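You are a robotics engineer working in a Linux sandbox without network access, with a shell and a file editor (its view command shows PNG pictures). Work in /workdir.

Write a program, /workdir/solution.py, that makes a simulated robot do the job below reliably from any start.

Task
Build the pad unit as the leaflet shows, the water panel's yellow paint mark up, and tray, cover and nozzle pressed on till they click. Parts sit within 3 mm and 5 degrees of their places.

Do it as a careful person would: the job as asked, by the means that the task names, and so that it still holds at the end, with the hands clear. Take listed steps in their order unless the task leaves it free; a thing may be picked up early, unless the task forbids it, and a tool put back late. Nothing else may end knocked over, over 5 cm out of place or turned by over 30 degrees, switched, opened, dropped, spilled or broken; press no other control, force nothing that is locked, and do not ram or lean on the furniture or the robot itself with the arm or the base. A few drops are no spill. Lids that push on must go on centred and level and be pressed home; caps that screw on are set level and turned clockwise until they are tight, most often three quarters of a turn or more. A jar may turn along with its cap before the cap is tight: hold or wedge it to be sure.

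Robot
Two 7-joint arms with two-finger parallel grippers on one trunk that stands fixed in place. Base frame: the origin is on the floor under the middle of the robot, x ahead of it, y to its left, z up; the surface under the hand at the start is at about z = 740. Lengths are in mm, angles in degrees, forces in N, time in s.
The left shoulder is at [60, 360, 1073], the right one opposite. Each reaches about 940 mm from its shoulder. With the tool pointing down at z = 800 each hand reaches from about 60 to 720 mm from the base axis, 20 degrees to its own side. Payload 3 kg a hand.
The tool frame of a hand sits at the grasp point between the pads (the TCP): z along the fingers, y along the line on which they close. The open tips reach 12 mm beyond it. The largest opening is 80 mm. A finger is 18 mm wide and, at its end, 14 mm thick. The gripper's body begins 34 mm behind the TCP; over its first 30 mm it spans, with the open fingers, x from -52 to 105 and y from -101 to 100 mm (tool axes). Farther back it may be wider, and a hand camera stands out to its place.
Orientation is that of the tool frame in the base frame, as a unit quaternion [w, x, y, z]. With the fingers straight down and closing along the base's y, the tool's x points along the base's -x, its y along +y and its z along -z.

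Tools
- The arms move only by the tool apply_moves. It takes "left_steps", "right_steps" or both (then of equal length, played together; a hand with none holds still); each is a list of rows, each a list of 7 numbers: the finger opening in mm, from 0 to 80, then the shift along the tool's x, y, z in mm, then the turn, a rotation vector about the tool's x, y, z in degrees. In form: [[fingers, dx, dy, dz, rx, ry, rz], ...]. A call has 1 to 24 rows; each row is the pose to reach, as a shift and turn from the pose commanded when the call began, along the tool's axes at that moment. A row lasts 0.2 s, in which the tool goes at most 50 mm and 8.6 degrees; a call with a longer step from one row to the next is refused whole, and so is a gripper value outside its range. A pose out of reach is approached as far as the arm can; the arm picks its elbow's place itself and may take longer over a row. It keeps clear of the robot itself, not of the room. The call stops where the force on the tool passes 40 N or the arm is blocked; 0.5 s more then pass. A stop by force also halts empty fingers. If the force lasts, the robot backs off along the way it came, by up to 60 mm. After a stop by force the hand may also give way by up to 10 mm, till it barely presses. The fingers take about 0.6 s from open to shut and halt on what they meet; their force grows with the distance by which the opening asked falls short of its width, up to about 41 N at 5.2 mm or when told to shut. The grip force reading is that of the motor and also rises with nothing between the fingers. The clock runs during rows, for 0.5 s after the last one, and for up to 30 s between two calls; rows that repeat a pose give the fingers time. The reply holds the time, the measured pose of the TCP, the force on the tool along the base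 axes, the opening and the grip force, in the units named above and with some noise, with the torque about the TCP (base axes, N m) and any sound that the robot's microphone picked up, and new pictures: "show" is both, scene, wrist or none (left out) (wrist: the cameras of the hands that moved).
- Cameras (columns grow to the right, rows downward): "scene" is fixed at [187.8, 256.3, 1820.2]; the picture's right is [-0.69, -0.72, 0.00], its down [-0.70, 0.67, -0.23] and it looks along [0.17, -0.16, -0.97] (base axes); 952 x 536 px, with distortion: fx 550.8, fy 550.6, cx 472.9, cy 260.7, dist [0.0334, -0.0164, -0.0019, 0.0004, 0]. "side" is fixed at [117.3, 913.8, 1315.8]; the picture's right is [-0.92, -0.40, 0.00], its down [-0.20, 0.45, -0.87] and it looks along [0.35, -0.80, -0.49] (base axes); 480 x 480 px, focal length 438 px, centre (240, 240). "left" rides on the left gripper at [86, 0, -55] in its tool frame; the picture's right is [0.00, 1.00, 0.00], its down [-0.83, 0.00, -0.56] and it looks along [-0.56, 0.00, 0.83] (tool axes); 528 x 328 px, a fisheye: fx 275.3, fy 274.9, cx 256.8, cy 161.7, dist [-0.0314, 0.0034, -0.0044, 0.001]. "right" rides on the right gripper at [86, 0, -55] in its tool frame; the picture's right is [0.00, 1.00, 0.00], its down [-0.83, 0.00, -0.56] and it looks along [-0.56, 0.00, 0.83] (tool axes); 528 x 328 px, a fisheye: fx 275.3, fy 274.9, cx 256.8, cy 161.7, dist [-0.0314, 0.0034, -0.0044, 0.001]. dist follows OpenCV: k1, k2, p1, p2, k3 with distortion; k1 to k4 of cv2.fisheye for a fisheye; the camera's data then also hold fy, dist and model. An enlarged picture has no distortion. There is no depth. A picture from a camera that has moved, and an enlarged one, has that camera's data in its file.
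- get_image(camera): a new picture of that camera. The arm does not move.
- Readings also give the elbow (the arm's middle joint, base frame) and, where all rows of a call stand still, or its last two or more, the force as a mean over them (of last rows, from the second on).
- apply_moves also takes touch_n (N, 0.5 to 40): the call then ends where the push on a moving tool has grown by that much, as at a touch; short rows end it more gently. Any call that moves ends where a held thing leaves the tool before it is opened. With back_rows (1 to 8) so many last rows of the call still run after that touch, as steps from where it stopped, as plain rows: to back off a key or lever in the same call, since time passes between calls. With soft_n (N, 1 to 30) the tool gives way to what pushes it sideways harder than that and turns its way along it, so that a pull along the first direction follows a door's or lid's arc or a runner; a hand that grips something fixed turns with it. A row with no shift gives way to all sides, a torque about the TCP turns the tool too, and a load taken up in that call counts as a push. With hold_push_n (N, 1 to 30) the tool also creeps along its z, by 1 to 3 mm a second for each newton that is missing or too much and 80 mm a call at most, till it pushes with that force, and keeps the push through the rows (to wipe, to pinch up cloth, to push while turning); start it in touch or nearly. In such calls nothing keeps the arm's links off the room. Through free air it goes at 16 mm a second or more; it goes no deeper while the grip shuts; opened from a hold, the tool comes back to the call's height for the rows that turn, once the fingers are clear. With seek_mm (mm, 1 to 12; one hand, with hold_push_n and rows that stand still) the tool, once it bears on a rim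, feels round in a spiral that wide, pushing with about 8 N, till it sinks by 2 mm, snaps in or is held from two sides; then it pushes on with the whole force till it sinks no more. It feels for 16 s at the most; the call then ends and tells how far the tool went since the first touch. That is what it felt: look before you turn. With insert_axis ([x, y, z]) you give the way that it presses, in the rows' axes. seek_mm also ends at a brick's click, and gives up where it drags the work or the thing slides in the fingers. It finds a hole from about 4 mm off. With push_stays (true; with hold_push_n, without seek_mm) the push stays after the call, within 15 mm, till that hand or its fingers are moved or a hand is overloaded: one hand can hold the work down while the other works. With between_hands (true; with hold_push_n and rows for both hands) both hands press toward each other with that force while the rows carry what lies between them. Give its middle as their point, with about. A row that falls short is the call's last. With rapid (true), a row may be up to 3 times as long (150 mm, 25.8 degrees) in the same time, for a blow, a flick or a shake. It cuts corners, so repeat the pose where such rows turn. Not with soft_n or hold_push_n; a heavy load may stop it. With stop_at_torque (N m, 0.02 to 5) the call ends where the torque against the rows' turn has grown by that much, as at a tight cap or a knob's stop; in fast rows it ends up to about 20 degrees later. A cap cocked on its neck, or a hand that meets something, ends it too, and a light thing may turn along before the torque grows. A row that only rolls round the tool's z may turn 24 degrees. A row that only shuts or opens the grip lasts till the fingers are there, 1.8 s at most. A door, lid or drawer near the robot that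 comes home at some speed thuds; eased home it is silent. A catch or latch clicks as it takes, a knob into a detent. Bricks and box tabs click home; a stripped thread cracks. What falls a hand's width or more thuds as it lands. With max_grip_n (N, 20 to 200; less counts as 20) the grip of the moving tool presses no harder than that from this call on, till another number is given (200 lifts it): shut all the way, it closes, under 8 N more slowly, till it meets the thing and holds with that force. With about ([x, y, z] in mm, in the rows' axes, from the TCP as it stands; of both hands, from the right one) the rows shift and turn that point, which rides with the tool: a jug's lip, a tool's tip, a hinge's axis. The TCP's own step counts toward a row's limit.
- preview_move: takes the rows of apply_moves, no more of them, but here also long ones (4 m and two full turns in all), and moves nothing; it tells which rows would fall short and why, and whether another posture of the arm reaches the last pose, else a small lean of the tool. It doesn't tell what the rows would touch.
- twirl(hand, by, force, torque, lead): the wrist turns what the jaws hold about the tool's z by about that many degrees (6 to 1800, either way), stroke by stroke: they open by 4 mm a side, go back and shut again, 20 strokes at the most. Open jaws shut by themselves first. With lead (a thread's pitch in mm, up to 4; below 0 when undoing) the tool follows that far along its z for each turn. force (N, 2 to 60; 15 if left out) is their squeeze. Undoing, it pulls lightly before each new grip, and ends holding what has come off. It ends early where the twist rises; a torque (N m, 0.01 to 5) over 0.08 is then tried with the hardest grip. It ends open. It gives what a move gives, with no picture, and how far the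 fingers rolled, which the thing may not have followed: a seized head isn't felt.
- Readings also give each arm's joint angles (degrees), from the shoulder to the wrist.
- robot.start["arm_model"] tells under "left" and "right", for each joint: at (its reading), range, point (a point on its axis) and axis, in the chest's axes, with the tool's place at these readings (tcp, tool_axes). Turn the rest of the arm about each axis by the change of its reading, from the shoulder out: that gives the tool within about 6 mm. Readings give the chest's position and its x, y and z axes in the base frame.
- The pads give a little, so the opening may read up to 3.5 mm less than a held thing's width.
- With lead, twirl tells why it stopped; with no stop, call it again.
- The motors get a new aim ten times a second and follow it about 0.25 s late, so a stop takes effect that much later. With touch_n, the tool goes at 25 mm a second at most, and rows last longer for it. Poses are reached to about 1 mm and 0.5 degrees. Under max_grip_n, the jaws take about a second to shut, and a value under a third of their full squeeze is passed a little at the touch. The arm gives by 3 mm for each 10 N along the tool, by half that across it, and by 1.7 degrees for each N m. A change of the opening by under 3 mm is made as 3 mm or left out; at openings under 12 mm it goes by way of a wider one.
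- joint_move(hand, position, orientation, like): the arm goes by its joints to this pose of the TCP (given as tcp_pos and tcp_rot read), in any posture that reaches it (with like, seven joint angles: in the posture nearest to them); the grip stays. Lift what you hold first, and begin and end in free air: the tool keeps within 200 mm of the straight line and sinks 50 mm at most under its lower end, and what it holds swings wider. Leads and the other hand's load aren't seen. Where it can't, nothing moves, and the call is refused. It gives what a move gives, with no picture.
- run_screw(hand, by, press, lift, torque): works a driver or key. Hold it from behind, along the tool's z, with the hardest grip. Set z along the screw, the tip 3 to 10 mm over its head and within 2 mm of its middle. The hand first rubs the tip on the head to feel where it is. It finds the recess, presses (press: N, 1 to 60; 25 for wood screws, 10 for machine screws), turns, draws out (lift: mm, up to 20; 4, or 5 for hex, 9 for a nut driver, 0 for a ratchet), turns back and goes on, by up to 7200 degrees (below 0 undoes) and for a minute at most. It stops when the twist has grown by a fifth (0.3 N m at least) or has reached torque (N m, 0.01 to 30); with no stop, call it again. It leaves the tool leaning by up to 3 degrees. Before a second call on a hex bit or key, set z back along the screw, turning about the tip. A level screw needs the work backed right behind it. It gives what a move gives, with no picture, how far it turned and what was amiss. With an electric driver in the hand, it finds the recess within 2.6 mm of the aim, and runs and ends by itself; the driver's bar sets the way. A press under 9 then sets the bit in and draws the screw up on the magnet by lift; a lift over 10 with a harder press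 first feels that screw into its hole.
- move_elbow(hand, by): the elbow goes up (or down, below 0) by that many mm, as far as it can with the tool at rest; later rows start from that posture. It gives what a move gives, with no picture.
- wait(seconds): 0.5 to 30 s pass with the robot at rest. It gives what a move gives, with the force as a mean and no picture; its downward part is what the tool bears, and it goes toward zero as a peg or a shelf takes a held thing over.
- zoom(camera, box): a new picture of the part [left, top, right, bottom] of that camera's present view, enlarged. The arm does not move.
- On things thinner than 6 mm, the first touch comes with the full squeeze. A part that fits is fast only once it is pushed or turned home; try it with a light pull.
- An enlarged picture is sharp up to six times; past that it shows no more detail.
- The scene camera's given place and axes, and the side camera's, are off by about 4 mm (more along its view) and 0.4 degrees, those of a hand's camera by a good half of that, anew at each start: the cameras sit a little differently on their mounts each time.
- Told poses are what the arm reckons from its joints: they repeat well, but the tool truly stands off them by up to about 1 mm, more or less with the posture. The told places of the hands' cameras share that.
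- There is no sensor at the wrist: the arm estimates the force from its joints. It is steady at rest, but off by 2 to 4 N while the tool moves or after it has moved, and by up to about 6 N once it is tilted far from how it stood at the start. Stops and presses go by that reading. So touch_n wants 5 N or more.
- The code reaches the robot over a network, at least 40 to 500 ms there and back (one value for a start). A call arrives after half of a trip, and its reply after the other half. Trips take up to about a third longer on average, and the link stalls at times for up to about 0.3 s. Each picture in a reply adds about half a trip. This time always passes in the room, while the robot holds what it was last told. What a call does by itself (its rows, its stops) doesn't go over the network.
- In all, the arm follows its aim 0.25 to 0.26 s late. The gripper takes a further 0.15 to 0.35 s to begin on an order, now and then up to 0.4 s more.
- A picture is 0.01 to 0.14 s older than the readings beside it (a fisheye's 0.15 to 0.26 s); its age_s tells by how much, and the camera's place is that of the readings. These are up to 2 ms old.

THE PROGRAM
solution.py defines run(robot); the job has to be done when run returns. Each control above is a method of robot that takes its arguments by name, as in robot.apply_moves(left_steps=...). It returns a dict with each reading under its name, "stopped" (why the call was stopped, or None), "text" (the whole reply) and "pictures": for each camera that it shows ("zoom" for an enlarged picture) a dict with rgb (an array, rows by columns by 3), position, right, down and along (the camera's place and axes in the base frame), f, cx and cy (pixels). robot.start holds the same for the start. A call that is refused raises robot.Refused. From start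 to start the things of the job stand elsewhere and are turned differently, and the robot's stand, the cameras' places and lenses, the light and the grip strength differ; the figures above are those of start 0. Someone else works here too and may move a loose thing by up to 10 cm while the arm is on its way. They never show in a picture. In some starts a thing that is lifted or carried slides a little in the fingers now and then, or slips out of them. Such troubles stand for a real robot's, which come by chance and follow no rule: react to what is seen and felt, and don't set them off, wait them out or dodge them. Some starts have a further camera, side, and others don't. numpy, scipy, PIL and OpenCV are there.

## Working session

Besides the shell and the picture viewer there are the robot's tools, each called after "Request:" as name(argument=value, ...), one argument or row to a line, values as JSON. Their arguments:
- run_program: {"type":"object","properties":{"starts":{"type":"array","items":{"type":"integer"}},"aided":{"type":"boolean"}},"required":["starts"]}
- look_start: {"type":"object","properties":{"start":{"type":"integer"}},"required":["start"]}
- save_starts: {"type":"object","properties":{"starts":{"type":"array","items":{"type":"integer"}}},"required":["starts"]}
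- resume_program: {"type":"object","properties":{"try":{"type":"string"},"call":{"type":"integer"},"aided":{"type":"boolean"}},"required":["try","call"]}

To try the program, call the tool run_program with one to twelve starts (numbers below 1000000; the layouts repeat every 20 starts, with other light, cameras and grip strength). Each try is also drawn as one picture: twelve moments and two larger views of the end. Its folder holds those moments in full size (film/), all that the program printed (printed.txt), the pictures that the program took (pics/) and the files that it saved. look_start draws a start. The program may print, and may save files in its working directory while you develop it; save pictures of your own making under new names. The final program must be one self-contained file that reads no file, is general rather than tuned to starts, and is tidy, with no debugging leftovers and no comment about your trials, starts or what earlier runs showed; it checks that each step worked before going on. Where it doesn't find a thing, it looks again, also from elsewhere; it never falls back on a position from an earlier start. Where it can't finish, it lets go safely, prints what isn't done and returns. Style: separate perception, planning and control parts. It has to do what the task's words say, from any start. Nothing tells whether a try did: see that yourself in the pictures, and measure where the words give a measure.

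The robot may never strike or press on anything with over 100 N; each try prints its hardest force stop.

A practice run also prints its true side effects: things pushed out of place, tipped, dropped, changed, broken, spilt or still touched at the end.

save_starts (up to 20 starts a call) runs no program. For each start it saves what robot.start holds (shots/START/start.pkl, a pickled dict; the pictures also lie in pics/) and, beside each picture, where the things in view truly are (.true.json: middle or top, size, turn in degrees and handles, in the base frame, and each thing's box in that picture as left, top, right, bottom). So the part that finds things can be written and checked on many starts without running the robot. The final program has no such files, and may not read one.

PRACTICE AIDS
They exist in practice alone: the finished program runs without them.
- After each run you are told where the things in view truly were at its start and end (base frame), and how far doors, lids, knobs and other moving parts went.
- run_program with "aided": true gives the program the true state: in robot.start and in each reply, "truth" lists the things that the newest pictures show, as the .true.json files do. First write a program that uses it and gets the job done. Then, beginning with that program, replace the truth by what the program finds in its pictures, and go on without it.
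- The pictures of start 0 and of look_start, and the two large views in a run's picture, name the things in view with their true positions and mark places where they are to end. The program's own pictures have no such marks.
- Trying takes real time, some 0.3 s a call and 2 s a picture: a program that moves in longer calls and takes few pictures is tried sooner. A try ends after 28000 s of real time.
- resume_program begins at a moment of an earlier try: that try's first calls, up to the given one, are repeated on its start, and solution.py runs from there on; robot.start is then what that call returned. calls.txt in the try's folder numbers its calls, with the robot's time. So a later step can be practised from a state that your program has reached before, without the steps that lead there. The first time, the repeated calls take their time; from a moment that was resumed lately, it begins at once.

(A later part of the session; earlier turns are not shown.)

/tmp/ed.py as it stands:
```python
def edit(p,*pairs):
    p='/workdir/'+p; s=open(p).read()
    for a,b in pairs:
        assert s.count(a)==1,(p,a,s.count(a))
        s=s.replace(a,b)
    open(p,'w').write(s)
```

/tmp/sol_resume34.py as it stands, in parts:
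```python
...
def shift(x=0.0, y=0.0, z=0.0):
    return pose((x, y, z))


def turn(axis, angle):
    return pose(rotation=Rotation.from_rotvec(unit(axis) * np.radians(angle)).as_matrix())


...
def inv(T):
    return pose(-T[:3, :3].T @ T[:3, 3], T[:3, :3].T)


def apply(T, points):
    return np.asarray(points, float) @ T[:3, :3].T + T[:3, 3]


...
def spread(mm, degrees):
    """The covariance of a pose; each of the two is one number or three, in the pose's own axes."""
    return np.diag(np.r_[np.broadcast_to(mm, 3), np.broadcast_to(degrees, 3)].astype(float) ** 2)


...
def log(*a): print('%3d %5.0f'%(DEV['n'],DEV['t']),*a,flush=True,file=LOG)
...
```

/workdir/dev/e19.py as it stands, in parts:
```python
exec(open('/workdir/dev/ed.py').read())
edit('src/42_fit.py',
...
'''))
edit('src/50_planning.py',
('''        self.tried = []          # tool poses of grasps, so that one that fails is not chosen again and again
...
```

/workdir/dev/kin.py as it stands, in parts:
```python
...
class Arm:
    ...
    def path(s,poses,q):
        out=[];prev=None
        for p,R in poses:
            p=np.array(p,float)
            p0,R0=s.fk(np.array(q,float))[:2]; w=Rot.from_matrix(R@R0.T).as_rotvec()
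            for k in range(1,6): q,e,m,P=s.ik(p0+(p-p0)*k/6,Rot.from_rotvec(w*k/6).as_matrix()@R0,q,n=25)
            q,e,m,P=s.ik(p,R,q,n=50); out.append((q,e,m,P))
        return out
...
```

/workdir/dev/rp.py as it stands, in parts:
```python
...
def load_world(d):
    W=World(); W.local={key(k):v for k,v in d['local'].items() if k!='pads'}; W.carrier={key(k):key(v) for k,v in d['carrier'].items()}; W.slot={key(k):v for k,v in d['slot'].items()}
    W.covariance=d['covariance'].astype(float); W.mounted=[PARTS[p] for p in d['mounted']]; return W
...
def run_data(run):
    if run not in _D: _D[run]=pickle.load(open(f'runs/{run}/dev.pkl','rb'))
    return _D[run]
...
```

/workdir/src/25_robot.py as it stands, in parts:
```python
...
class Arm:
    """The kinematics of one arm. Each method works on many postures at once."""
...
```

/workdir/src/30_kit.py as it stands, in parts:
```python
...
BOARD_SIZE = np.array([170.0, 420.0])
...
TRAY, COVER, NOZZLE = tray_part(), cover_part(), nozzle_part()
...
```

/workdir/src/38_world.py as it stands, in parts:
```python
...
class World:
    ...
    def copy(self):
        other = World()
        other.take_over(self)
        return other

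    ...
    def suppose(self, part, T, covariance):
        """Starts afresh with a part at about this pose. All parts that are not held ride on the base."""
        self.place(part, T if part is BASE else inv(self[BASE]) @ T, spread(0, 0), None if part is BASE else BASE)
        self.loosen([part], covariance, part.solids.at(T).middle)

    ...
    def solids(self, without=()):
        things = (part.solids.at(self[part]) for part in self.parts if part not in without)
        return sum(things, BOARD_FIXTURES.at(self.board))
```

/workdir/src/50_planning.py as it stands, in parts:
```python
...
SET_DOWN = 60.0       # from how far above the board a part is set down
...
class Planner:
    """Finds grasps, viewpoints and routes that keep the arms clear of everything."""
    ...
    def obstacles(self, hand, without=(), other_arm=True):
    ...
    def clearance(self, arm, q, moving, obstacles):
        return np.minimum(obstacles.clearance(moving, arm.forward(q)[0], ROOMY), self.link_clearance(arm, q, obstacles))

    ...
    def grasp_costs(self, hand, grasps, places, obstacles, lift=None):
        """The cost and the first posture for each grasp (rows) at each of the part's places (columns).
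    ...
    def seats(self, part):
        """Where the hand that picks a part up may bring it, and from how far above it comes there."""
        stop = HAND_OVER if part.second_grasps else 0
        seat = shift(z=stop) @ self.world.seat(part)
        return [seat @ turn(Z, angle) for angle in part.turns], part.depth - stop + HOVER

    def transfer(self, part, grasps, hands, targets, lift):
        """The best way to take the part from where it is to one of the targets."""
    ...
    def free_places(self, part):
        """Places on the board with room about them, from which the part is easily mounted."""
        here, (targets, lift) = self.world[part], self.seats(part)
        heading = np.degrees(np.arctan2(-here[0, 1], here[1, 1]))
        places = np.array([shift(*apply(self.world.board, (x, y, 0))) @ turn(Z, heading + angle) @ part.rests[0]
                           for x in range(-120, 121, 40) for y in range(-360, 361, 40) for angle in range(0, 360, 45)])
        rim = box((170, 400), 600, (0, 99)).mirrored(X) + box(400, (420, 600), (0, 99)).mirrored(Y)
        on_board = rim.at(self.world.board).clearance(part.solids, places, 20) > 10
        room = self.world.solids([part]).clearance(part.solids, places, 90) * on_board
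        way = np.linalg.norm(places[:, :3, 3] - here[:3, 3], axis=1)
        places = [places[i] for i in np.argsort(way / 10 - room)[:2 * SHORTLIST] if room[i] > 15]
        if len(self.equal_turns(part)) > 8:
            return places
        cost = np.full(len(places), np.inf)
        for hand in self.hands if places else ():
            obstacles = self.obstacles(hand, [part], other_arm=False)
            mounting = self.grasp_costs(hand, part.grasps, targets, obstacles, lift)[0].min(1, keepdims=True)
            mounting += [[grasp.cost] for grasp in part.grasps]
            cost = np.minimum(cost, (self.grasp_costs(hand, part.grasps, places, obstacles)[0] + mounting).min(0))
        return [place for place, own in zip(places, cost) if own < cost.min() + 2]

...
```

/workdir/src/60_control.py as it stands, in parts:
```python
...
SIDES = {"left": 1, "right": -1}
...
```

```bash
cd /workdir && cat src/30_kit.py
```

```text
# ==================================================================================================
# The model of the kit. Each part's own axes are those that it has in the finished unit: z up,
# y along the base, x to the base's far side.
# ==================================================================================================

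BOARD_TOP, BOARD_THICKNESS = 752.0, 12.0
BASE_ON_BOARD = shift(60, -45)
BOARD_SIZE = np.array([170.0, 420.0])
RACK = shift(0, -359)      # which holds the water panel upright
BOARD_FIXTURES = (box(52, (21, 34), (0, 30)).mirrored(Y).at(RACK)
                  + cylinder(12.5, (0, 18)).at(shift(-20, -265))
                  + box((30, 62), (135, 172), (0, 12)).mirrored(X, Y).at(BASE_ON_BOARD))
# The bench, the wall and the room beside the board, which is left to whatever stands there.
KEEP_OUT = (box((-250, 900), 1200, (-100, -BOARD_THICKNESS)) + box((460, 900), 1200, (0, 1200))
            + box((190, 460), (432, 1200), (0, 265)).mirrored(Y) + box((30, 190), (-1200, -432), (0, 145)))
# The room behind the board, which is used only where the bench is seen to be bare.
PLOTS = [box((190, 460), (y, y + 144), (0, 265)) for y in range(-432, 432, 144)]


@dataclass
class Grasp:
    tool: np.ndarray      # the tool's pose in the part's axes
    width: float
    opening: float
    cost: float = 0.0
    aside: float = 0.0    # the wide open hand stands off by this, and one finger draws the part in
    exact: bool = True    # if not, the part may turn as the fingers close, and end up narrower
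    second: bool = False  # it is for a part that already stands in the unit

    def stance(self, taking):
        """The tool's pose in the part's axes and the opening, on taking the part or leaving it."""
        if taking and self.aside:
            return self.tool @ shift(y=self.aside), 80
        return self.tool, self.opening

    @property
    def error(self):
        """How the part may sit in the fingers, in the tool's axes. One that hangs from them lies flat between them."""
        return spread((0.8, 0.2, 1), (0.15, 0.3, 0.2)) if self.second else spread((1, 0.5, 1), (0.7, 1, 0.7))

    @property
    def slip(self):
        """How it may have moved in them from one look to the next."""
        return spread((1, 0, 1), (0, 1.2, 0)) if self.second else spread((2.5, 0.3, 2.5), (0.6, 3, 0.9))


@dataclass(eq=False, repr=False)
class Part:
    name: str
    solids: Solids
    outline: Outline
    rests: tuple = (pose(),)      # how it may lie on the board, the usual way first
    seat: np.ndarray = field(default_factory=pose)      # its place in the base's axes
    turns: tuple = (0,)           # the turns about z that leave it the same
    foot: tuple = (0, 0, 0)       # a corner with which it enters the unit
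    depth: float = 0.0            # how far above its seat it first meets the unit
    play: tuple = (0.2, 0.2)      # how loosely it sits there, along x and y
    tolerance: float = 2.8        # how far from its place it may seem to be, as first put in
    clicks: bool = False
    grasps: list = ()             # to mount it
    spare_grasps: list = ()       # only to move it to where there is more room
    second_grasps: list = ()      # for the other hand, where one cannot take it all the way
    pushes: list = ()             # to press it home with the fingertips
    rim: tuple = ()               # where the fingertips set on to tip it upright, should it lie on its side
    under_grasps: list = ()       # to turn it over, should it lie upside down

    @property
    def feet(self):
        return np.array([(x, y, 1) for x in (-1, 1) for y in (-1, 1)]) * self.foot

    def lies_as_usual(self, T):
        return angle_between(T[2, :3], self.rests[0][2, :3]) < 45


def nearest_turn(part, T, other):
    """Of the poses that look the same as T, the one nearest to the other."""
    return max((T @ turn(Z, angle) for angle in part.turns), key=lambda same: np.sum(same[:3, :3] * other[:3, :3]))


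def alike(part, T, other, distance, angle):
    return bool(np.less(apart(nearest_turn(part, T, other), other), (distance, angle)).all())


def grasp_family(point, approach, closing, width, play, tilts=(0,), cost=0.0, flipped=0.0):
    """Grasps at a point, tilted about the closing line; `flipped` prices the camera's other side."""
    straight = pose(point) @ axes(approach, closing)
    return [Grasp(straight @ turn(Y, tilt) @ turn(Z, flip), width, min(width + 2 * play, 80),
                  cost + abs(tilt) / 15 + extra)
            for tilt in tilts for flip, extra in ((0, 0), (180, flipped)) if extra is not None]


def base_part():
    pan = box(50, 160, (0, 6)) + box((47, 50), 160, (0, 35)).mirrored(X) + box(50, (157, 160), (0, 35)).mirrored(Y)
    post = (box(36, (110, 145.5), (0, 45)) + box(36, (137, 145.5), (0, 105))
            + box((29.7, 36), (122, 145.5), (0, 105)).mirrored(X))
    return Part("base", pan + post.mirrored(Y), base_outline(), turns=(0, 180))


def strainer_part():
    tilts = (0, -12, 12, -20, 20, -28, 28)
    grasps = [grasp for aside, play in ((0, 8), (0, 4), (-4, 4), (4, 4))
              for grasp in grasp_family((aside, 0, 24), -Z, Y, 38, play, tilts, abs(aside) / 3 + (8 - play) / 4, None)]
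    spare = []
    for forward in (0, -2, 2):
        spare += grasp_family((2 * forward, 0, 24), -Z, Y, 38, 4, range(-45, 46, 5), abs(forward) / 3, None)
        for side in (-1, 1):
            by_wall = grasp_family((forward, 16 * side, 23), -Z, Y, 5, 3, range(-25, 26, 5), 1 + abs(forward) / 3, None)
            spare += by_wall + [replace(grasp, aside=31 * side, cost=grasp.cost + 1) for grasp in by_wall]
    spare = [replace(grasp, exact=False) for grasp in spare]
    rests = (pose(), shift(12, 0, 19) @ axes(-X, Y))
    return Part("strainer", cylinder(19, (0, 24)), strainer_outline(), rests, shift(z=6), tuple(range(0, 360, 10)),
                depth=9, play=(1, 1), grasps=grasps, spare_grasps=spare)


def frame_part():
    leg = box(28.5, (129.5, 136), (-1, 289.3)) + box((24.5, 28.5), (122, 134.5), (-1, 285.5)).mirrored(X)
    solids = leg.mirrored(Y) + box(28.5, 133, (-1, 22)) + box(19, 70, (-7, 0)) + box(8, 8, (-20, 0))
    grasps = [grasp for side in (-1, 1)
              for grasp in grasp_family((-23, side * 128.3, 112), X, -Y, 12.3, 14, (0, -15, 15), flipped=1.0)]
    return Part("frame", solids, frame_outline(), (shift(-135, 0, 28.4) @ turn(Y, 90),), shift(z=46),
                foot=(28, 135, -1), depth=60, play=(1.2, 1.2), grasps=grasps, spare_grasps=grasps)


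def panel_part():
    grasps = grasp_family((0, -106.5, 60), Y, X, 41, 14, flipped=2.0)
    second = [replace(grasp, second=True) for along in (0, -35, 35, -70, 70)
              for grasp in grasp_family((0, along, 113), -Z, X, 41, 12, (0, -12, 12, -22, 22), cost=abs(along) / 35)]
    return Part("panel", box(20.5, 126.5, 123), panel_outline(), (shift(z=126.5) @ axes(-X, -Z),), shift(z=186),
                (0, 180), (20, 126, -123), depth=272, play=(3, 1.5), tolerance=1.3, grasps=grasps, second_grasps=second)


def tray_part():
    solids = box(22.3, 127, (-50, 0)) + box(35.5, 113, (-2, 0)) + box(16.5, 132, (-2, 0))
    across = [grasp for along in (-12, 12) for grasp in grasp_family((0, along, 1), -Z, X, 70.5, 5, (0, -12, 12))]
    by_wall = [grasp for side, along in itertools.product((-28, 28), (-20, 20))
               for grasp in grasp_family((side, along, 1), -Z, X, 15, 4, (0, -12, 12))]
    pushes = grasp_family((0, 18, FINGER_TIP), -Z, X, 44, 0, (0, -12, 12))
    under = [grasp for along in (0, -20, 20) for grasp in grasp_family((0, along, -35), Z, X, 45, 8, (0, -12, 12))]
    rests = (shift(z=50), turn(Y, 180), shift(z=28) @ turn(Y, 75.5) @ shift(z=25))
    return Part("tray", solids, tray_outline(), rests, shift(z=338), foot=(22, 120, -50), depth=47, clicks=True,
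                grasps=across, spare_grasps=by_wall, pushes=pushes, rim=(21, 0, 7), under_grasps=under)


def cover_part():
    solids = box(23, 127, (-20, -17)) + box(20, 112, (-27, -20)) + cylinder(13.8, (-17, 0))
    grasps = [grasp for angle, (tilts, height) in itertools.product((0, 90, 45, -45), (((0,), -3), ((-12, 12), -1.5)))
              for grasp in grasp_family((0, 0, height), -Z, direction(angle), 27, 9, tilts, cost=abs(angle) / 60)]
    slanted = [grasp for angle in (90, 60, 120)
               for grasp in grasp_family((0, 0, 0), -Z, direction(angle), 27, 9, (-22, 22, -33, 33))]
    pushes = [grasp for angle in (0, 90)
              for grasp in grasp_family((0, 0, FINGER_TIP), -Z, direction(angle), 0, 0, (0, -12, 12))]
    return Part("cover", solids, cover_outline(), (shift(z=27),), shift(z=358), (0, 180), (20, 110, -27), depth=8,
                clicks=True, grasps=grasps, spare_grasps=grasps + slanted, pushes=pushes)


def nozzle_part():
    solids = cylinder(5.4, (-16, 0)) + cylinder(11, (0, 12)) + cylinder(8.4, (12, 30))
    clear_of_nut = {0: (3, 0, 22), -12: (4.5, 0, 24), -22: (5.5, 0, 26)}      # by the fingers' tilt
    grasps = [grasp for (tilt, point), play in itertools.product(clear_of_nut.items(), (7, 3.5))
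              for grasp in grasp_family(point, -X, Y, 16.5, play, (tilt,), (7 - play) / 4, flipped=3.0)]
    grasps += [grasp for angle in (0, 60, 120)
               for grasp in grasp_family((0, 0, 25), -Z, direction(angle), 16.5, 7, (0, -15, 15))]
    slants = [(np.array([0, np.cos(a), np.sin(a)]), max(22.0, 46 * abs(np.sin(a)) + 14 * abs(np.cos(a))))
              for a in np.radians([0, -15, 15, -30, 30, -45, 45, -75, 75, 90])]
    spare = [grasp for (closing, width), tilt, forward, height
             in itertools.product(slants, range(-50, 51, 5), (0, -4, 4), (3, 6))
             for grasp in grasp_family((height + min(abs(tilt) / 8, 2), 0, 7) + forward * np.cross(X, closing), -X,
                                       closing, round(width), 4, (tilt,),
                                       3 * abs(closing[1] * closing[2]) + (abs(forward) + height - 3) / 6)]
    spare = [replace(grasp, exact=False) for grasp in spare]
    pushes = [grasp for angle in (0, 90)
              for grasp in grasp_family((0, 0, 30 + FINGER_TIP), -Z, direction(angle), 0, 0, (0, -12, 12))]
    rests = (shift(7, 0, 10) @ axes(-X, Y), shift(z=16))
    return Part("nozzle", solids, nozzle_outline(), rests, shift(z=358), tuple(range(0, 360, 60)), (0, 0, -16),
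                depth=16, clicks=True, grasps=grasps, spare_grasps=spare, pushes=pushes)


BOARD = Part("board", box(*BOARD_SIZE, (-BOARD_THICKNESS, 0)), board_outline(), turns=(0, 180))
BASE, STRAINER, FRAME, PANEL = base_part(), strainer_part(), frame_part(), panel_part()
TRAY, COVER, NOZZLE = tray_part(), cover_part(), nozzle_part()
ORDER = (STRAINER, FRAME, PANEL, TRAY, COVER, NOZZLE)
SUPPORT = {STRAINER: BASE, FRAME: BASE, PANEL: FRAME, TRAY: FRAME, COVER: TRAY, NOZZLE: COVER}


def bearers_of(part):
    """The parts by which a part's seat is known."""
    return [SUPPORT[part], *([SUPPORT[SUPPORT[part]]] if SUPPORT[part] in SUPPORT else [])]
```

```bash
cd /workdir && ls -d runs/0[45]*/dev.pkl | awk -F'[/_]' '{print $2}' | uniq -c | tr '\n' ' '; cat > /tmp/t_edge.py <<'E'
import pickle,glob,sys,re,numpy as np,collections
tot=collections.defaultdict(lambda:np.zeros(4)); worst=collections.defaultdict(list)
slips=[]
for d in sorted(sum((glob.glob(f'runs/{r}_start*') for r in sys.argv[1:]),[])):
    try: D=pickle.load(open(d+'/dev.pkl','rb'))
    except Exception: continue
    base=[f['post']['local']['base'] for f in D['fits'] if 'base' in f['post']['local']][-1]
    front=base[0,3]-60-170
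    grips={}
    for l in open(d+'/log.txt'):
        w=l.split()
        if len(w)>4 and w[2]=='grip': grips[int(w[0])]=(w[3],w[4])
    load={}; last={}; t0=0; cur={}
    for n,name,args,r in D['calls']:
        for s in ('left','right'):
            p=np.array(r[s+'_tcp_pos'])
            if s in load:
                moved=np.linalg.norm(p-last[s])
                xs=np.linspace(last[s][0],p[0],10)-front
                tot[load[s]]+=moved*np.array([1,(xs<80).mean(),(xs<30).mean(),(xs<-20).mean()])
                cur[s]=min(cur[s],xs.min())
                if r[s+'_grasp_force']<8:
                    worst[load[s]].append(cur[s]); del load[s]
            last[s]=p
        if n in grips: load[grips[n][0]]=grips[n][1]; cur[grips[n][0]]=999
for k,v in tot.items(): print(k,len(worst[k]),'mm/carry %.0f'%(v[0]/len(worst[k])),np.round(v[1:]/v[0],2),np.round(np.percentile(worst[k],[0,5,25,50])))
E
python /tmp/t_edge.py 047 049 050 051 052 054 055
```

```text
      1 040       6 043       2 046       6 047       6 049       1 050       3 051       6 052       2 054       6 055       1 057       1 058       1 059 strainer 34 mm/carry 425 [0.08 0.   0.  ] [ 26.  40.  79. 104.]
frame 24 mm/carry 755 [0.18 0.01 0.  ] [15. 25. 38. 49.]
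panel 51 mm/carry 421 [0.07 0.01 0.  ] [ -9.  31.  97. 228.]
tray 29 mm/carry 501 [0.5  0.01 0.  ] [21. 33. 39. 59.]
cover 24 mm/carry 716 [0. 0. 0.] [147. 151. 155. 163.]
nozzle 51 mm/carry 506 [0.35 0.06 0.02] [-130.   10.   36.   46.]
```

```bash
cd /workdir && cat > /tmp/t_slips.py <<'E'
import pickle,glob,sys,re,numpy as np
np.set_printoptions(suppress=True,linewidth=200)
for d in sorted(glob.glob('runs/0[3-6]*_start*')):
    try:
        L=open(d+'/log.txt').read().split('\n')
    except Exception: continue
    ns=[int(l.split()[0]) for l in L if 'TROUBLE the nozzle slipped' in l]
    if not ns: continue
    try: D=pickle.load(open(d+'/dev.pkl','rb'))
    except Exception: continue
    base=[f['post']['local']['base'] for f in D['fits'] if 'base' in f['post']['local']][-1]
    board=base[:3,3]-[60,-45,0]
    grips=[(int(l.split()[0]),l.split()[3]) for l in L if len(l.split())>4 and l.split()[2]=='grip']
    for n in ns:
        s=[g for g in grips if g[0]<n][-1][1]
        C=[c for c in D['calls'] if c[0]<=n][-3:]
        P=[np.round(np.array(c[3][s+'_tcp_pos'])-board) for c in C]
        nxt=[g for g in grips if g[0]>n]
        land=None
        if nxt:
            c=[c for c in D['calls'] if c[0]<=nxt[0][0]][-1]; land=np.round(np.array(c[3][nxt[0][1]+'_tcp_pos'])-board)
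        print(d[5:],n,C[1][1],P[0],P[1],'->',land)
E
python /tmp/t_slips.py
```

```text
030_start57 444 apply_moves [-130.   69.   23.] [-130.   69.   59.] -> [-131.   61.   13.]
030_start62 429 apply_moves [-66. 309.  22.] [-66. 309.  92.] -> [-70. 238.  13.]
031_start76 471 joint_move [-107.   86.   92.] [-73.   4. 211.] -> [-53. -28.  12.]
031_start77 532 joint_move [-132.    8.   93.] [-117.    7.  141.] -> [-79.  30.  15.]
032_start81 442 joint_move [ -59. -135.  312.] [-38. -96. 353.] -> None
032_start85 499 apply_moves [-125. -299.   22.] [-125. -299.   93.] -> [ -80. -286.   13.]
032_start87 482 joint_move [-124.   26.   92.] [-107.    2.  158.] -> [-112.   88.   13.]
032_start87 504 apply_moves [-112.   87.   23.] [-113.   88.   93.] -> [-98.  75.  13.]
033_start30 471 apply_moves [-125.  -41.   23.] [-125.  -42.   48.] -> [-126.  -39.   13.]
033_start56 461 joint_move [-74.  -6. 216.] [-54. -24. 265.] -> [-15. -48.  15.]
033_start56 514 apply_moves [-117.   79.   22.] [-117.   79.   93.] -> [-116.   83.   13.]
033_start57 406 joint_move [  38. -304.   93.] [-148. -201.   78.] -> [-110. -231.   13.]
033_start57 426 apply_moves [-110. -231.   23.] [-110. -231.   88.] -> [-116. -226.   13.]
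033_start77 417 joint_move [  37. -304.   93.] [ -13. -261.   91.] -> [  -5. -290.   12.]
033_start87 389 apply_moves [  29. -298.   22.] [  28. -298.   82.] -> [  33. -281.   13.]
035_start44 495 apply_moves [-16. -62.  24.] [-35. -61.  90.] -> [-53. -64.  16.]
035_start44 546 apply_moves [-106.  -77.   22.] [-107.  -76.   58.] -> [-101.  -78.   13.]
038_start112 416 joint_move [  89. -260.  366.] [  88. -253.  376.] -> [  70. -234.   15.]
038_start112 478 joint_move [-107.   73.   93.] [-98.  31. 177.] -> [-95. -16.  13.]
039_start90 411 apply_moves [-133.  -45.   23.] [-133.  -45.   47.] -> [-136.  -45.   13.]
043_start124 442 joint_move [-42. -65. 287.] [-32. -54. 345.] -> [-129.  -47.   13.]
043_start124 467 joint_move [-111.  -29.  158.] [-75. -22. 228.] -> [-22.  45.  14.]
043_start135 429 apply_moves [  42. -296.   24.] [  42. -296.   77.] -> [  36. -264.   13.]
047_start138 411 joint_move [-49. -78.  92.] [-73. -72. 160.] -> [-22. -14.  14.]
047_start138 449 joint_move [-40. -13.  92.] [-120.  120.   75.] -> [-131.  121.   13.]
047_start153 438 joint_move [-81.  33. 165.] [-56.   6. 229.] -> [-107.  -69.   13.]
049_start163 404 apply_moves [ 55. -46. 432.] [ 45. -45. 425.] -> None
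049_start167 430 joint_move [-124.   27.   92.] [-100.   -5.  173.] -> [-69.  82.  13.]
054_start171 525 joint_move [ -56. -248.   96.] [-114. -242.   79.] -> [ -63. -256.   15.]
059_start186 69 apply_moves [ -37. -219.   23.] [ -37. -220.   60.] -> [ -45. -217.   16.]
061_start9 628 apply_moves [-110. -219.   22.] [-111. -218.   47.] -> [-109. -221.   12.]
061_start9 657 joint_move [-109. -221.   93.] [-101. -192.  125.] -> [ -74. -137.   13.]
```

```bash
cd /workdir && cat dev/rp.py; grep -h "aside nozzle\|plan nozzle" runs/055_start*/log.txt runs/052_start*/log.txt | cut -c1-220 | head -40
```

```text
# replay tools
exec(open('/workdir/dev/pl.py').read())
def key(k): return PARTS.get(k,k)
def load_world(d):
    W=World(); W.local={key(k):v for k,v in d['local'].items() if k!='pads'}; W.carrier={key(k):key(v) for k,v in d['carrier'].items()}; W.slot={key(k):v for k,v in d['slot'].items()}
    W.covariance=d['covariance'].astype(float); W.mounted=[PARTS[p] for p in d['mounted']]; return W
_D={}
def run_data(run):
    if run not in _D: _D[run]=pickle.load(open(f'runs/{run}/dev.pkl','rb'))
    return _D[run]
_P={}
def _pics(run):
    if run not in _P:
        calls=[int(l.split()[0]) for l in open(f'runs/{run}/calls.txt') if l.split()[-1]=='zoom']
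        files=sorted(glob.glob(f'runs/{run}/pics/*_zoom.png'),key=lambda f:int(os.path.basename(f).split('_')[0]))
        if len(calls)!=len(files):
            calls=calls[-len(files):]; first=run_data(run)['fits'][0]['pics'][0][0]; calls=[c-calls[0]+first for c in calls]
        _P[run]={n-int(os.environ.get('OFF',0)):f[:-4] for n,f in zip(calls,files)}
    return _P[run]
def load_pic(run,n,cam,poses,half):
    f=_pics(run)[n]; c=json.load(open(f+'.json')); c['rgb']=cv2.imread(f+'.png')[...,::-1].copy()
    p=Picture(c,cam,Solids(poses.astype(float),half)); p.n=n; p.told=cam_pose(c); return p
def load_fit(run,i):
    F=run_data(run)['fits'][i]
    return load_world(F['prior']),load_world(F['post']),[load_pic(run,*p) for p in F['pics']],[PARTS[p] for p in F['parts']]
380   465 plan nozzle ('left', '7.3', array([   6.,    0.,   26.,   -0., -112.,   -0.]), 30.5, array([ 91.,  44., -23.,  94.,  -9.,  45.,  98.]), array([ 541.,  -14., 1111.]))
391   482 plan nozzle ('left', '8.8', array([   6.,    0.,   26.,   -0., -112.,   -0.]), 30.5, array([ 91.,  44., -23.,  94.,  -9.,  45.,  98.]), array([ 541.,  -14., 1111.]))
402   502 plan nozzle ('left', '10.1', array([  3.,   0.,  22.,  -0., -90.,  -0.]), 30.5, array([65., 41.,  0., 92., -0., 47., 82.]), array([ 541.,  -14., 1111.]))
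464   681 plan nozzle None
464   681 aside nozzle ('left', '6.2', array([  6.,   0.,   7.,  58., -76., -58.]), 56, array([  61.,   35.,    0.,  103.,   -0.,   42., -118.]), array([ 308., -203.,  762.]))
491   735 plan nozzle ('left', '6.7', array([   6.,    0.,   26.,   -0., -112.,   -0.]), 30.5, array([  68.,   52.,    0.,   71.,   -3.,   79., -186.]), array([ 491.,  -13., 1111.]))
477   602 plan nozzle None
477   602 aside nozzle ('right', '12.7', array([  5.,  -4.,   6.,  71., -71., -92.]), 56, array([-14.,  22.,  26., 131.,  12.,  29., -97.]), array([415.,  -6., 763.]))
504   646 plan nozzle ('right', '6.3', array([   4.,    0.,   24.,   -0., -102.,   -0.]), 30.5, array([ 44.,  10.,   0., 152., -13.,   6.,  20.]), array([ 590.,  -14., 1111.]))
422   597 plan nozzle None
422   597 aside nozzle ('right', '10.3', array([  5.,  -4.,   6.,  71., -71., -92.]), 56, array([ 35.,  24.,  -1., 128., -20.,  15.,  39.]), array([499., 123., 762.]))
447   642 plan nozzle ('left', '6.5', array([   6.,    0.,   26.,   -0., -112.,   -0.]), 30.5, array([  21.,   13.,    0.,  142.,   52.,   27., -118.]), array([ 640., -115., 1111.]))
399   527 plan nozzle None
399   527 aside nozzle ('right', '6.1', array([  4.,   0.,   7.,  72., -66., -66.]), 54, array([ 12.,  21.,   0., 128., -10.,  31., -90.]), array([466.,  -7., 763.]))
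425   575 plan nozzle ('left', '7.4', array([   6.,    0.,   26.,   -0., -112.,   -0.]), 30.5, array([ 90.,  23., -39., 137., -21.,  20.,  93.]), array([ 639.,  -15., 1111.]))
399   512 plan nozzle ('right', '6.3', array([   4.,    0.,   24.,   -0., -102.,   -0.]), 30.5, array([ 30.,  13.,   0., 146., -13.,   9.,  21.]), array([ 591.,   37., 1110.]))
```

```bash
cd /workdir && cat dev/pl.py; cat dev/ed.py; ls dev /tmp/t_*.py | tr '\n' ' '
```

```text
# perception lab
import sys,glob,pickle,json,os,time
os.chdir('/workdir')
DEV={}
def log(*a): print(*a)
for f in sorted(glob.glob('src/*.py')):
    if os.path.basename(f)<'45': exec(compile(open(f).read(),f,'exec'))
np.set_printoptions(suppress=True,precision=2,linewidth=200)
PARTS={p.name:p for p in (BASE,*ORDER)}
NAMES={'drain strainer':STRAINER,'short pad frame':FRAME,'small water panel':PANEL,'black water tray':TRAY,'splash cover':COVER,'feed nozzle':NOZZLE,'drain base':BASE}
def truth_pose(part,t):
    x,y,z=t['centre']; R=turn(Z,t['yaw']+90)
    if part is BASE: return shift(x,y,752)@R
    if part is STRAINER: return shift(x,y,752)
    if part is PANEL: return shift(x,y,752)@part.rests[0]
    off=0
    return shift(x,y,752)@R@shift(off)@part.rests[0]
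def start_truth(n):
    T={}
    for f in glob.glob(f'/workdir/shots/{n%20}/pics/*.true.json'):
        for t in json.load(open(f))['things']:
            if t['name'] in NAMES: T[NAMES[t['name']]]=truth_pose(NAMES[t['name']],t)
    return T
def cam_pose(c): return pose(c['position'],np.column_stack([c['right'],c['down'],c['along']]))
def grown(S,by): return Solids(S.poses,S.half+by)
def old_shots():
    "close-ups of start 7 with nothing moved"
    out=[]
    for f in sorted(glob.glob('runs/00[345]_start7/pics/*_zoom.png')):
        c=json.load(open(f[:-4]+'.json')); c['rgb']=cv2.imread(f)[...,::-1].copy(); C=cam_pose(c)
        scr=grown(gripper_solids(80),2).at(C@inv(CAMERA_MOUNT)) if C[2,3]<1300 else box(1,1,1)
        out.append(dict(name=f[5:8]+'/'+os.path.basename(f)[:3],pic=c,screens=scr,poses=start_truth(7),held=None,tag='',cam='hand' if C[2,3]<1300 else 'scene'))
    return out
def run_shots(run):
    D=pickle.load(open(f'runs/{run}/dev.pkl','rb')); arms={h:Arm(D['start'],h) for h in('left','right')}; out=[]
    for i,s in enumerate(D['shots']):
        scr=box(1,1,1); held=None
        for h,(T,q,w,load) in s['hands'].items():
            scr=scr+grown(gripper_solids(w),2).at(T)
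            if h!=s['cam']: scr=scr+Solids([pose(m) for m in arms[h].balls(q[None])[0]],np.outer(Arm.RADII,[.9]*3))
            if load: held=PARTS[load]
        out.append(dict(s,name=f'{run}/{i}',screens=scr,poses={PARTS[k]:T for k,T in s['poses'].items()},held=held))
    return out
def overlay(pic,trial,parts,k=1.,gamma=.7,marks=True):
    im=(255*(pic.rgb[...,::-1]/255.)**gamma).astype(np.uint8); im=cv2.resize(im,None,fx=k,fy=k,interpolation=cv2.INTER_CUBIC)
    for part in parts:
        view=trial[pic.camera]; pcs=visible_pieces(trial,part,view[:3,3],pic.screens)[0]
        for q in pic.project(view,pcs):
            for p in q[[2,5,9]]: cv2.circle(im,tuple(np.round(((p+.5)*k-.5)*16).astype(int).tolist()),10,(0,255,0),-1,cv2.LINE_AA,4)
    return im
def sheet(ims,cols,out='v/m.png'):
    h=max(i.shape[0] for i in ims); w=max(i.shape[1] for i in ims); ims=[cv2.copyMakeBorder(i,0,h-i.shape[0],0,w-i.shape[1],0) for i in ims]
    while len(ims)%cols: ims.append(np.zeros_like(ims[0]))
    cv2.imwrite(out,np.vstack([np.hstack(ims[i:i+cols]) for i in range(0,len(ims),cols)]))
def label(im,t): cv2.putText(im,t,(3,14),0,.45,(0,255,255),1); return im
def single(s,parts,cam=(1.5,.25),part_sd=(.4,.3)):
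    W=World()
    for p,T in s['poses'].items(): W.place(p,T,spread(*part_sd) if p is not s['held'] else spread(1.5,1))
    W.place('cam',cam_pose(s['pic']),spread(*cam) if s['cam']!='scene' else spread(4,.4)); pic=Picture(s['pic'],'cam',s['screens'])
    trial,sup=fit(W,[pic],[p for p in parts if p in W])
    return W,pic,trial,sup
def edit(p,*pairs):
    p='/workdir/'+p; s=open(p).read()
    for a,b in pairs:
        assert s.count(a)==1,(p,a,s.count(a))
        s=s.replace(a,b)
    open(p,'w').write(s)
/tmp/t_edge.py /tmp/t_lean.py /tmp/t_plan2.py /tmp/t_reg.py /tmp/t_slips.py /tmp/t_stat.py  dev: armov.py calib.py calls.py chain.py colstat.py devtail.py e1.py e10.py e11.py e12.py e13.py e14.py e15.py e16.py e17.py e18.py e19.py e2.py e3.py e4.py e5.py e6.py e7.py e8.py e9.py ed.py f1.py fake.py gaugestat.py k1.py kin.py lab.py lastpics.py m1.py m2.py mont.py ov.py ov2.py ov3.py p1.py p2.py p3.py p4.py pads.py pads2.py panelstat.py pl.py prop_test.py rect.py rel.py resume.py rf.py roll.py roll2.py rp.py second.py sf.py sheet.py stub_eyes.py t_dbg.py t_links.py t_null.py t_plan.py t_tight.py tomo.py tomo2.py tour.py unused.py xlib.py yellow.py 
```

```bash
cd /workdir && cat /tmp/t_plan2.py; sed -n 1,107p src/25_robot.py
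```

```text
exec(open('/workdir/dev/rp.py').read())
for f in sorted(glob.glob('src/[456]*.py')):
    if os.path.basename(f)>='45': exec(compile(open(f).read(),f,'exec'))
class H:
    def __init__(s,name,start): s.name=name; s.side=SIDES[name]; s.arm=Arm(start,name); s.load=None
for run,i in (('060_start2',95),('060_start3',503),('060_start4',98)):
    W=load_fit(run,i)[1]; hands=[H(n,run_data(run)['start']) for n in SIDES]; P=Planner(W,hands)
    t=time.time(); places=P.free_places(COVER); p=P.transfer(COVER,COVER.spare_grasps,hands,places,SET_DOWN)
    print(run,len(places),W[COVER][:3,2],p and (p.hand.name,p.cost,twist(p.grasp.tool)),time.time()-t)
# ==================================================================================================
# The model of the robot
# ==================================================================================================

DOWN = axes(-Z, Y)
CAMERA_MOUNT = shift(86, 0, -55) @ axes((-0.5628, 0, 0.8266), np.array([-0.8266, 0, -0.5628]))
FINGER_TIP = 12.0
GRIPPER_BODY = (box(22, 102, (-150, -34)) + box(33, 40, (-108, -70)) + cylinder(46, (-150, -108))
                + box((-53, -30), 17, (-80, -43))
                + box((75, 110), 13, (-81, -46)) + box((30, 80), 6, (-112, -66)))
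ROBOT_STAND = (box((-250, 200), 520, (0, 745)) + box((-250, -80), 80, (0, 2000))
               + cylinder(100, (740, 1130)).at(shift(60, 360)).mirrored(Y))


def gripper_solids(opening):
    finger = box(9, (0, 14), (-8, FINGER_TIP)) + box(10, (3, 20), (-21, -8)) + box(11, (6, 26), (-34, -21))
    return GRIPPER_BODY + finger.at(shift(y=opening / 2)).mirrored(Y)


def closing_solids(opening):
    """The gripper, with the room that its fingers sweep as they close."""
    return gripper_solids(opening) + box(9, opening / 2, (-8, FINGER_TIP))


class Arm:
    """The kinematics of one arm. Each method works on many postures at once."""

    EASY = np.array([0, 0, 0, 115, 0, 70, 0.0])
    RADII = np.array([70, 70, 70, 85, 60, 60, 50, 40, 42, 54, 54, 50, 48, 48, 48.0])

    def __init__(self, start, name):
        model = start["arm_model"][name]
        chest = pose(start["chest position"], np.array(start["chest axes"]).T)
        self.at = np.array(model["at"])
        self.low, self.high = np.array(model["range"]).T
        self.points = apply(chest, model["point"])
        self.axes = unit(model["axis"]) @ chest[:3, :3].T
        self.tool = chest @ pose(model["tcp"]) @ axes(model["tool_axes"][2], np.array(model["tool_axes"][1]))
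        self.sense = np.sign(self.axes[0, 2])       # the arms are mirror images of each other
        self.cross = np.cross(np.eye(3)[None], self.axes[:, None])
        self.middle = np.r_[self.EASY[:6], (self.low[6] + self.high[6]) / 2]

    def forward(self, q):
        """The tool's pose, and a point on each joint's axis with that axis."""
        angle = np.radians(q - self.at)[..., None, None]
        turns = np.eye(3) + np.sin(angle) * self.cross + (1 - np.cos(angle)) * (self.cross @ self.cross)
        links = np.tile(np.eye(4), (len(q), 7, 1, 1))
        links[..., :3, :3] = turns
        links[..., :3, 3] = self.points - (turns @ self.points[..., None])[..., 0]
        for joint in range(1, 7):
            links[:, joint] = links[:, joint - 1] @ links[:, joint]
        points = (links[..., :3, :3] @ self.points[..., None])[..., 0] + links[..., :3, 3]
        return links[:, 6] @ self.tool, points, (links[..., :3, :3] @ self.axes[..., None])[..., 0]

    def margin(self, q):
        """How far the joints are from their limits; a stretched elbow and a folded wrist count as such."""
        return np.c_[q - self.low, self.high - q, q[:, 3] - 35, 150 - q[:, 5]].min(1)

    def strain(self, q):
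        """How contorted the postures are."""
        return (((q - self.middle) / [150, 90, 70, 120, 110, 70, 170]) ** 2).sum(1)

    def solve(self, targets, seeds, rounds=12, easy=False):
        """Postures that reach the targets, and their margins (-90 where there is none).

        They are the nearest to the seeds, as the robot finds them on a straight move, or, if
        `easy`, those with the elbow on top."""
        q = np.array(np.broadcast_to(seeds, (len(targets), 7)), float)
        for left in range(rounds, -1, -1):
            tool, points, ways = self.forward(q)
            turns = targets[:, :3, :3] @ tool[:, :3, :3].swapaxes(1, 2)
            error = np.c_[(targets - tool)[:, :3, 3] / 300, Rotation.from_matrix(turns).as_rotvec()]
            if not left:
                break
            J = np.concatenate([np.cross(ways, tool[:, None, :3, 3] - points) / 300, ways], 2).swapaxes(1, 2)
            inverse = np.linalg.solve(J @ J.swapaxes(1, 2) + 5e-4 * np.eye(6), J).swapaxes(1, 2)
            pull = np.zeros_like(q)
            if easy and left > 6:
                pull[:, 2] = -0.7 * np.radians(q[:, 2])
            step = np.degrees(pull + (inverse @ (error[..., None] - J @ pull[..., None]))[..., 0])
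            q += step * np.minimum(1, 20 / np.abs(step).max(1, keepdims=True).clip(1e-9))
            if easy:
                q[:, 6] = (q[:, 6] - self.middle[6] + 180) % 360 - 180 + self.middle[6]
            q[:, :6] = q[:, :6].clip(self.low[:6], self.high[:6])
        return q, np.where(np.linalg.norm(error, axis=1) < 0.003, self.margin(q), -90.0)

    def swivelled(self, q, angle):
        """The postures with the elbow swung round the line from the shoulder to the wrist."""
        points, signs = self.forward(q)[1], [self.sense, 1, self.sense]
        swing = Rotation.from_rotvec(unit(points[:, 4] - points[:, 1]) * angle, degrees=True)
        shoulder = Rotation.from_euler("ZYZ", q[:, :3] * signs, degrees=True)
        one = (swing * shoulder).as_euler("ZYZ", degrees=True) * signs
        other = (one * [1, -1, 1] + [360, 180, 360]) % 360 - 180
        return np.c_[np.where(np.abs(one[:, 2:]) < 90, one, other), q[:, 3:]]

    def balls(self, q):
        """The middles of the balls, of sizes RADII, that cover the arm's links."""
        tool, points, ways = self.forward(q)
        shoulder, elbow, wrist = points[:, 1], points[:, 3], points[:, 4]
        along = ways[:, 4] * np.sign((ways[:, 4] * (wrist - elbow)).sum(1, keepdims=True))
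        upper = [shoulder + (points[:, 2] - shoulder) * share for share in (0, 0.35, 0.7)]
        lower = [wrist - along * back + self.sense * ways[:, 5] * aside
                 for back, aside in ((330, 0), (260, 0), (200, 40), (140, 70), (70, 80), (0, 70), (0, 15), (0, -15))]
        head = [tool[:, :3, 3] - tool[:, :3, 2] * back for back in (155, 200, 245)]
        return np.stack(upper + [elbow] + lower + head, 1)
```

```bash
cd /workdir && export OMP_NUM_THREADS=1 && cat > /tmp/t_aside.py <<'E'
exec(open('/workdir/dev/rp.py').read())
for f in sorted(glob.glob('src/[456]*.py')):
    if os.path.basename(f)>='45': exec(compile(open(f).read(),f,'exec'))
class H:
    def __init__(s,name,start): s.name=name; s.side=SIDES[name]; s.arm=Arm(start,name); s.load=None
def cases(runs,name='nozzle'):
    for d in sorted(sum((glob.glob(f'runs/{r}_start*') for r in runs),[])):
        if not os.path.exists(d+'/dev.pkl'): continue
        last=None
        for l in open(d+'/log.txt'):
            w=l.split()
            if len(w)>3 and w[2].startswith('#'): last=int(w[2][1:])
            if len(w)>4 and w[2]=='aside' and w[3]==name and w[4]!='None':
                yield d[5:],last; break
if __name__=='__main__':
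  part=NOZZLE
  for run,i in cases(sys.argv[1:]):
    W=load_world(run_data(run)['fits'][i]['post']); hands=[H(n,run_data(run)['start']) for n in SIDES]; P=Planner(W,hands)
    here,(targets,lift)=W[part],P.seats(part)
    heading=np.degrees(np.arctan2(-here[0,1],here[1,1]))
    out=[]
    for x in (-120,-80,-60,-40):
        places=np.array([shift(*apply(W.board,(x,y,0)))@turn(Z,heading+a)@part.rests[0] for y in range(-320,321,80) for a in range(0,360,45)])
        room=W.solids([part]).clearance(part.solids,places,90); places=places[room>35]
        cost=np.full(len(places),np.inf)
        for hand in hands:
            ob=P.obstacles(hand,[part],other_arm=False)
            m=P.grasp_costs(hand,part.grasps,targets,ob,lift)[0].min(1,keepdims=True)+[[g.cost] for g in part.grasps]
            cost=np.minimum(cost,(P.grasp_costs(hand,part.grasps,places,ob)[0]+m).min(0))
        good=[p for p,c in zip(places,cost) if c<cost.min()+2]
        p=P.transfer(part,part.spare_grasps,hands,good,SET_DOWN)
        out.append('x%d m%.1f n%d %s'%(x,cost.min(),len(good),p and '%s %.1f y%.0f'%(p.hand.name[0],p.cost,apply(inv(W.board),p.target[:3,3])[1])))
    print(run,np.round(W.board[:2,3]),np.round(apply(inv(W.board),here[:3,3])[:2]),' | '.join(out),flush=True)
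E
(timeout 560 python /tmp/t_aside.py 047 049 > /tmp/a1.txt 2>&1 &  timeout 560 python /tmp/t_aside.py 052 055 051 > /tmp/a2.txt 2>&1; wait); cat /tmp/a1.txt /tmp/a2.txt
```

```text
047_start138 [530.  80.] [-19. -17.] x-120 m5.9 n68 l 7.8 y-247 | x-80 m5.9 n42 r 7.8 y-3 | x-60 m5.9 n32 r 7.7 y-3 | x-40 m6.2 n18 r 8.2 y242
047_start153 [430.  31.] [  29. -308.] x-120 m5.9 n70 r 6.6 y73 | x-80 m6.0 n49 r 6.6 y153 | x-60 m6.0 n30 r 6.6 y153 | x-40 m6.0 n15 r 6.6 y153
047_start156 [430. 130.] [  20. -307.] x-120 m5.8 n57 r 8.9 y77 | x-80 m5.8 n29 r 9.0 y77 | x-60 m5.8 n18 r 9.1 y153 | x-40 m6.1 n11 r 9.2 y153
049_start157 [580. -70.] [  43. -311.] x-120 m5.9 n72 r 8.0 y-3 | x-80 m5.9 n43 r 8.0 y162 | x-60 m5.9 n32 r 8.0 y162 | x-40 m5.9 n18 r 8.1 y237
049_start162 [580. -70.] [-15.  51.] x-120 m5.9 n71 r 10.2 y233 | x-80 m5.9 n50 r 10.2 y153 | x-60 m5.9 n33 r 10.2 y153 | x-40 m5.9 n16 r 10.3 y233
049_start167 [529. -20.] [  33. -284.] x-120 m5.9 n69 r 6.3 y86 | x-80 m5.9 n43 r 6.3 y166 | x-60 m6.0 n31 r 6.3 y166 | x-40 m6.0 n18 r 6.4 y246
051_start122 [579. -70.] [-14.  51.] x-120 m5.9 n71 r 10.3 y233 | x-80 m5.9 n51 r 10.3 y153 | x-60 m5.9 n33 r 10.3 y153 | x-40 m5.9 n16 r 10.4 y233
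051_start150 [579.  31.] [  27. -286.] x-120 m5.9 n72 r 6.2 y-78 | x-80 m5.9 n41 r 6.3 y162 | x-60 m6.0 n31 r 6.3 y162 | x-40 m6.0 n18 r 6.4 y162
051_start163 [530.  81.] [ -51. -119.] x-120 m5.9 n68 l 6.2 y-154 | x-80 m5.9 n48 l 6.1 y-154 | x-60 m5.9 n34 l 6.2 y-154 | x-40 m6.4 n16 l 6.7 y246
052_start111 [430.  31.] [ -58. -239.] x-120 m5.9 n64 l 6.2 y-233 | x-80 m5.9 n39 l 6.4 y-157 | x-60 m6.0 n27 l 7.5 y-163 | x-40 m6.0 n16 l 8.0 y154
052_start114 [529.  30.] [  51. -233.] x-120 m5.9 n70 r 12.7 y4 | x-80 m5.9 n49 r 12.8 y167 | x-60 m6.0 n32 r 12.8 y159 | x-40 m6.0 n17 r 12.8 y239
052_start122 [579. -70.] [-14.  51.] x-120 m5.9 n71 r 10.4 y233 | x-80 m5.9 n50 r 10.3 y153 | x-60 m5.9 n33 r 10.3 y153 | x-40 m5.9 n16 r 10.4 y233
052_start150 [579.  30.] [  27. -286.] x-120 m5.9 n72 r 6.1 y2 | x-80 m5.9 n41 r 6.2 y162 | x-60 m6.0 n31 r 6.3 y162 | x-40 m6.0 n18 r 6.3 y162
```

```bash
cd /workdir && export OMP_NUM_THREADS=1 && cat > /tmp/t_aside2.py <<'E'
import sys
src=open('/tmp/t_aside.py').read().split("if __name__")[0]; exec(src)
part=PARTS[sys.argv[1]]
for run,i in cases(sys.argv[2:],part.name):
    W=load_world(run_data(run)['fits'][i]['post']); hands=[H(n,run_data(run)['start']) for n in SIDES]; P=Planner(W,hands)
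    places=P.free_places(part); p=P.transfer(part,part.spare_grasps,hands,places,SET_DOWN)
    s=''
    if p:
        W2=W.copy(); W2.suppose(part,p.target,spread(1,1)); P2=Planner(W2,hands); m=P2.transfer(part,part.grasps,hands,*P2.seats(part))
        s='%s %.1f %s then %s'%(p.hand.name,p.cost,np.round(apply(inv(W.board),p.target[:3,3])[:2]),m and '%s %.1f'%(m.hand.name,m.cost))
    print(run,np.round(apply(inv(W.board),W[part][:3,3])[:2]),len(places),s,flush=True)
E
(timeout 270 python /tmp/t_aside2.py nozzle 043 047 049 051 052 055 > /tmp/b1.txt 2>&1 & timeout 270 python /tmp/t_aside2.py strainer 043 047 049 051 052 055 > /tmp/b2.txt 2>&1; wait)
cat > dev/e20.py <<'E'
exec(open('/workdir/dev/ed.py').read())
edit('src/30_kit.py',
("    clicks: bool = False\n","    clicks: bool = False\n    rolls: bool = False           # if dropped, it may roll a long way\n"),
("depth=9, play=(1, 1), grasps=grasps, spare_grasps=spare)","depth=9, play=(1, 1), rolls=True, grasps=grasps, spare_grasps=spare)"),
("depth=16, clicks=True, grasps=grasps,","depth=16, clicks=True, rolls=True, grasps=grasps,"))
edit('src/50_planning.py',
('''        """Places on the board with room about them, from which the part is easily mounted."""
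''','''        """Places on the board with room about them, from which the part is easily mounted. One that rolls
        needs that room toward the bench's front edge too."""
'''),
('''        way = np.linalg.norm(places[:, :3, 3] - here[:3, 3], axis=1)
''','''        if part.rolls:
            room = np.minimum(room, apply(inv(self.world.board), places[:, :3, 3])[:, 0] + BOARD_SIZE[0] - 10)
        way = np.linalg.norm(places[:, :3, 3] - here[:3, 3], axis=1)
'''))
E
python dev/e20.py
(timeout 270 python /tmp/t_aside2.py nozzle 043 047 049 051 052 055 > /tmp/c1.txt 2>&1 & timeout 270 python /tmp/t_aside2.py strainer 043 047 049 051 052 055 > /tmp/c2.txt 2>&1; wait)
paste -d'|' /tmp/b1.txt <(cut -d']' -f2- /tmp/c1.txt); paste -d'|' /tmp/b2.txt <(cut -d']' -f2- /tmp/c2.txt)
```

```text
043_start124 [-21. -61.] 78 left 8.5 [-125. -155.] then left 6.8| 65 left 8.6 [ -85. -115.] then left 7.1
043_start136 [  21. -307.] 69 right 8.8 [-126.   77.] then right 6.7| 33 left 9.5 [ -82. -207.] then left 8.0
043_start76 [  21. -306.] 69 right 8.4 [-126.   77.] then right 6.7| 34 right 9.1 [-77. -46.] then left 8.5
047_start138 [-19. -17.] 79 right 7.8 [-114.   77.] then right 7.0| 62 right 7.8 [-74.  -3.] then right 7.0
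047_start153 [  29. -308.] 77 right 6.6 [-121.   73.] then right 7.6| 51 right 6.6 [-75.  35.] then right 7.7
047_start156 [  20. -307.] 69 right 8.9 [-126.   77.] then right 6.7| 34 right 9.6 [-77. -46.] then left 8.5
049_start157 [  43. -311.] 73 right 8.0 [-114.   -3.] then left 6.7| 35 right 8.1 [  6. 237.] then left 6.6
049_start162 [-15.  51.] 80 right 10.2 [-80. 193.] then left 6.7| 70 right 10.3 [-40. 233.] then left 6.7
049_start167 [  33. -284.] 73 right 6.3 [-118.   47.] then right 6.9| 42 right 6.6 [ -7. 242.] then right 7.0
051_start122 [-14.  51.] 80 right 10.3 [-80. 193.] then left 6.7| 70 right 10.4 [-40. 233.] then left 6.7
051_start150 [  27. -286.] 76 right 6.2 [-113.  -78.] then right 6.9| 43 right 6.3 [-77.   6.] then right 6.9
051_start163 [ -51. -119.] 79 left 6.1 [ -76. -114.] then right 6.9| 65 left 6.1 [ -76. -154.] then right 6.9
052_start111 [ -58. -239.] 71 left 6.2 [-122. -233.] then left 7.6| 54 left 6.3 [ -86. -197.] then left 6.9
052_start114 [  51. -233.] 77 right 12.7 [-114.  -36.] then right 6.9| 52 right 12.8 [-33. 239.] then right 7.1
052_start122 [-14.  51.] 80 right 10.3 [-80. 193.] then left 6.7| 70 right 10.4 [-40. 233.] then left 6.7
052_start150 [  27. -286.] 76 right 6.1 [-113.  -38.] then right 6.9| 44 right 6.4 [-77.   6.] then right 6.9
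043_start124 [  48. -279.] 56 left 11.2 [-120. -280.] then left 7.1| 56 left 11.2 [-120. -280.] then left 7.1
043_start129 [ 125. -302.] 48 right 15.9 [ -40. -200.] then left 6.8| 48 right 15.9 [ -40. -200.] then left 6.8
052_start111 [ -80. -297.] 56 left 9.5 [-120. -280.] then left 6.9| 56 left 9.5 [-120. -280.] then left 6.9
```

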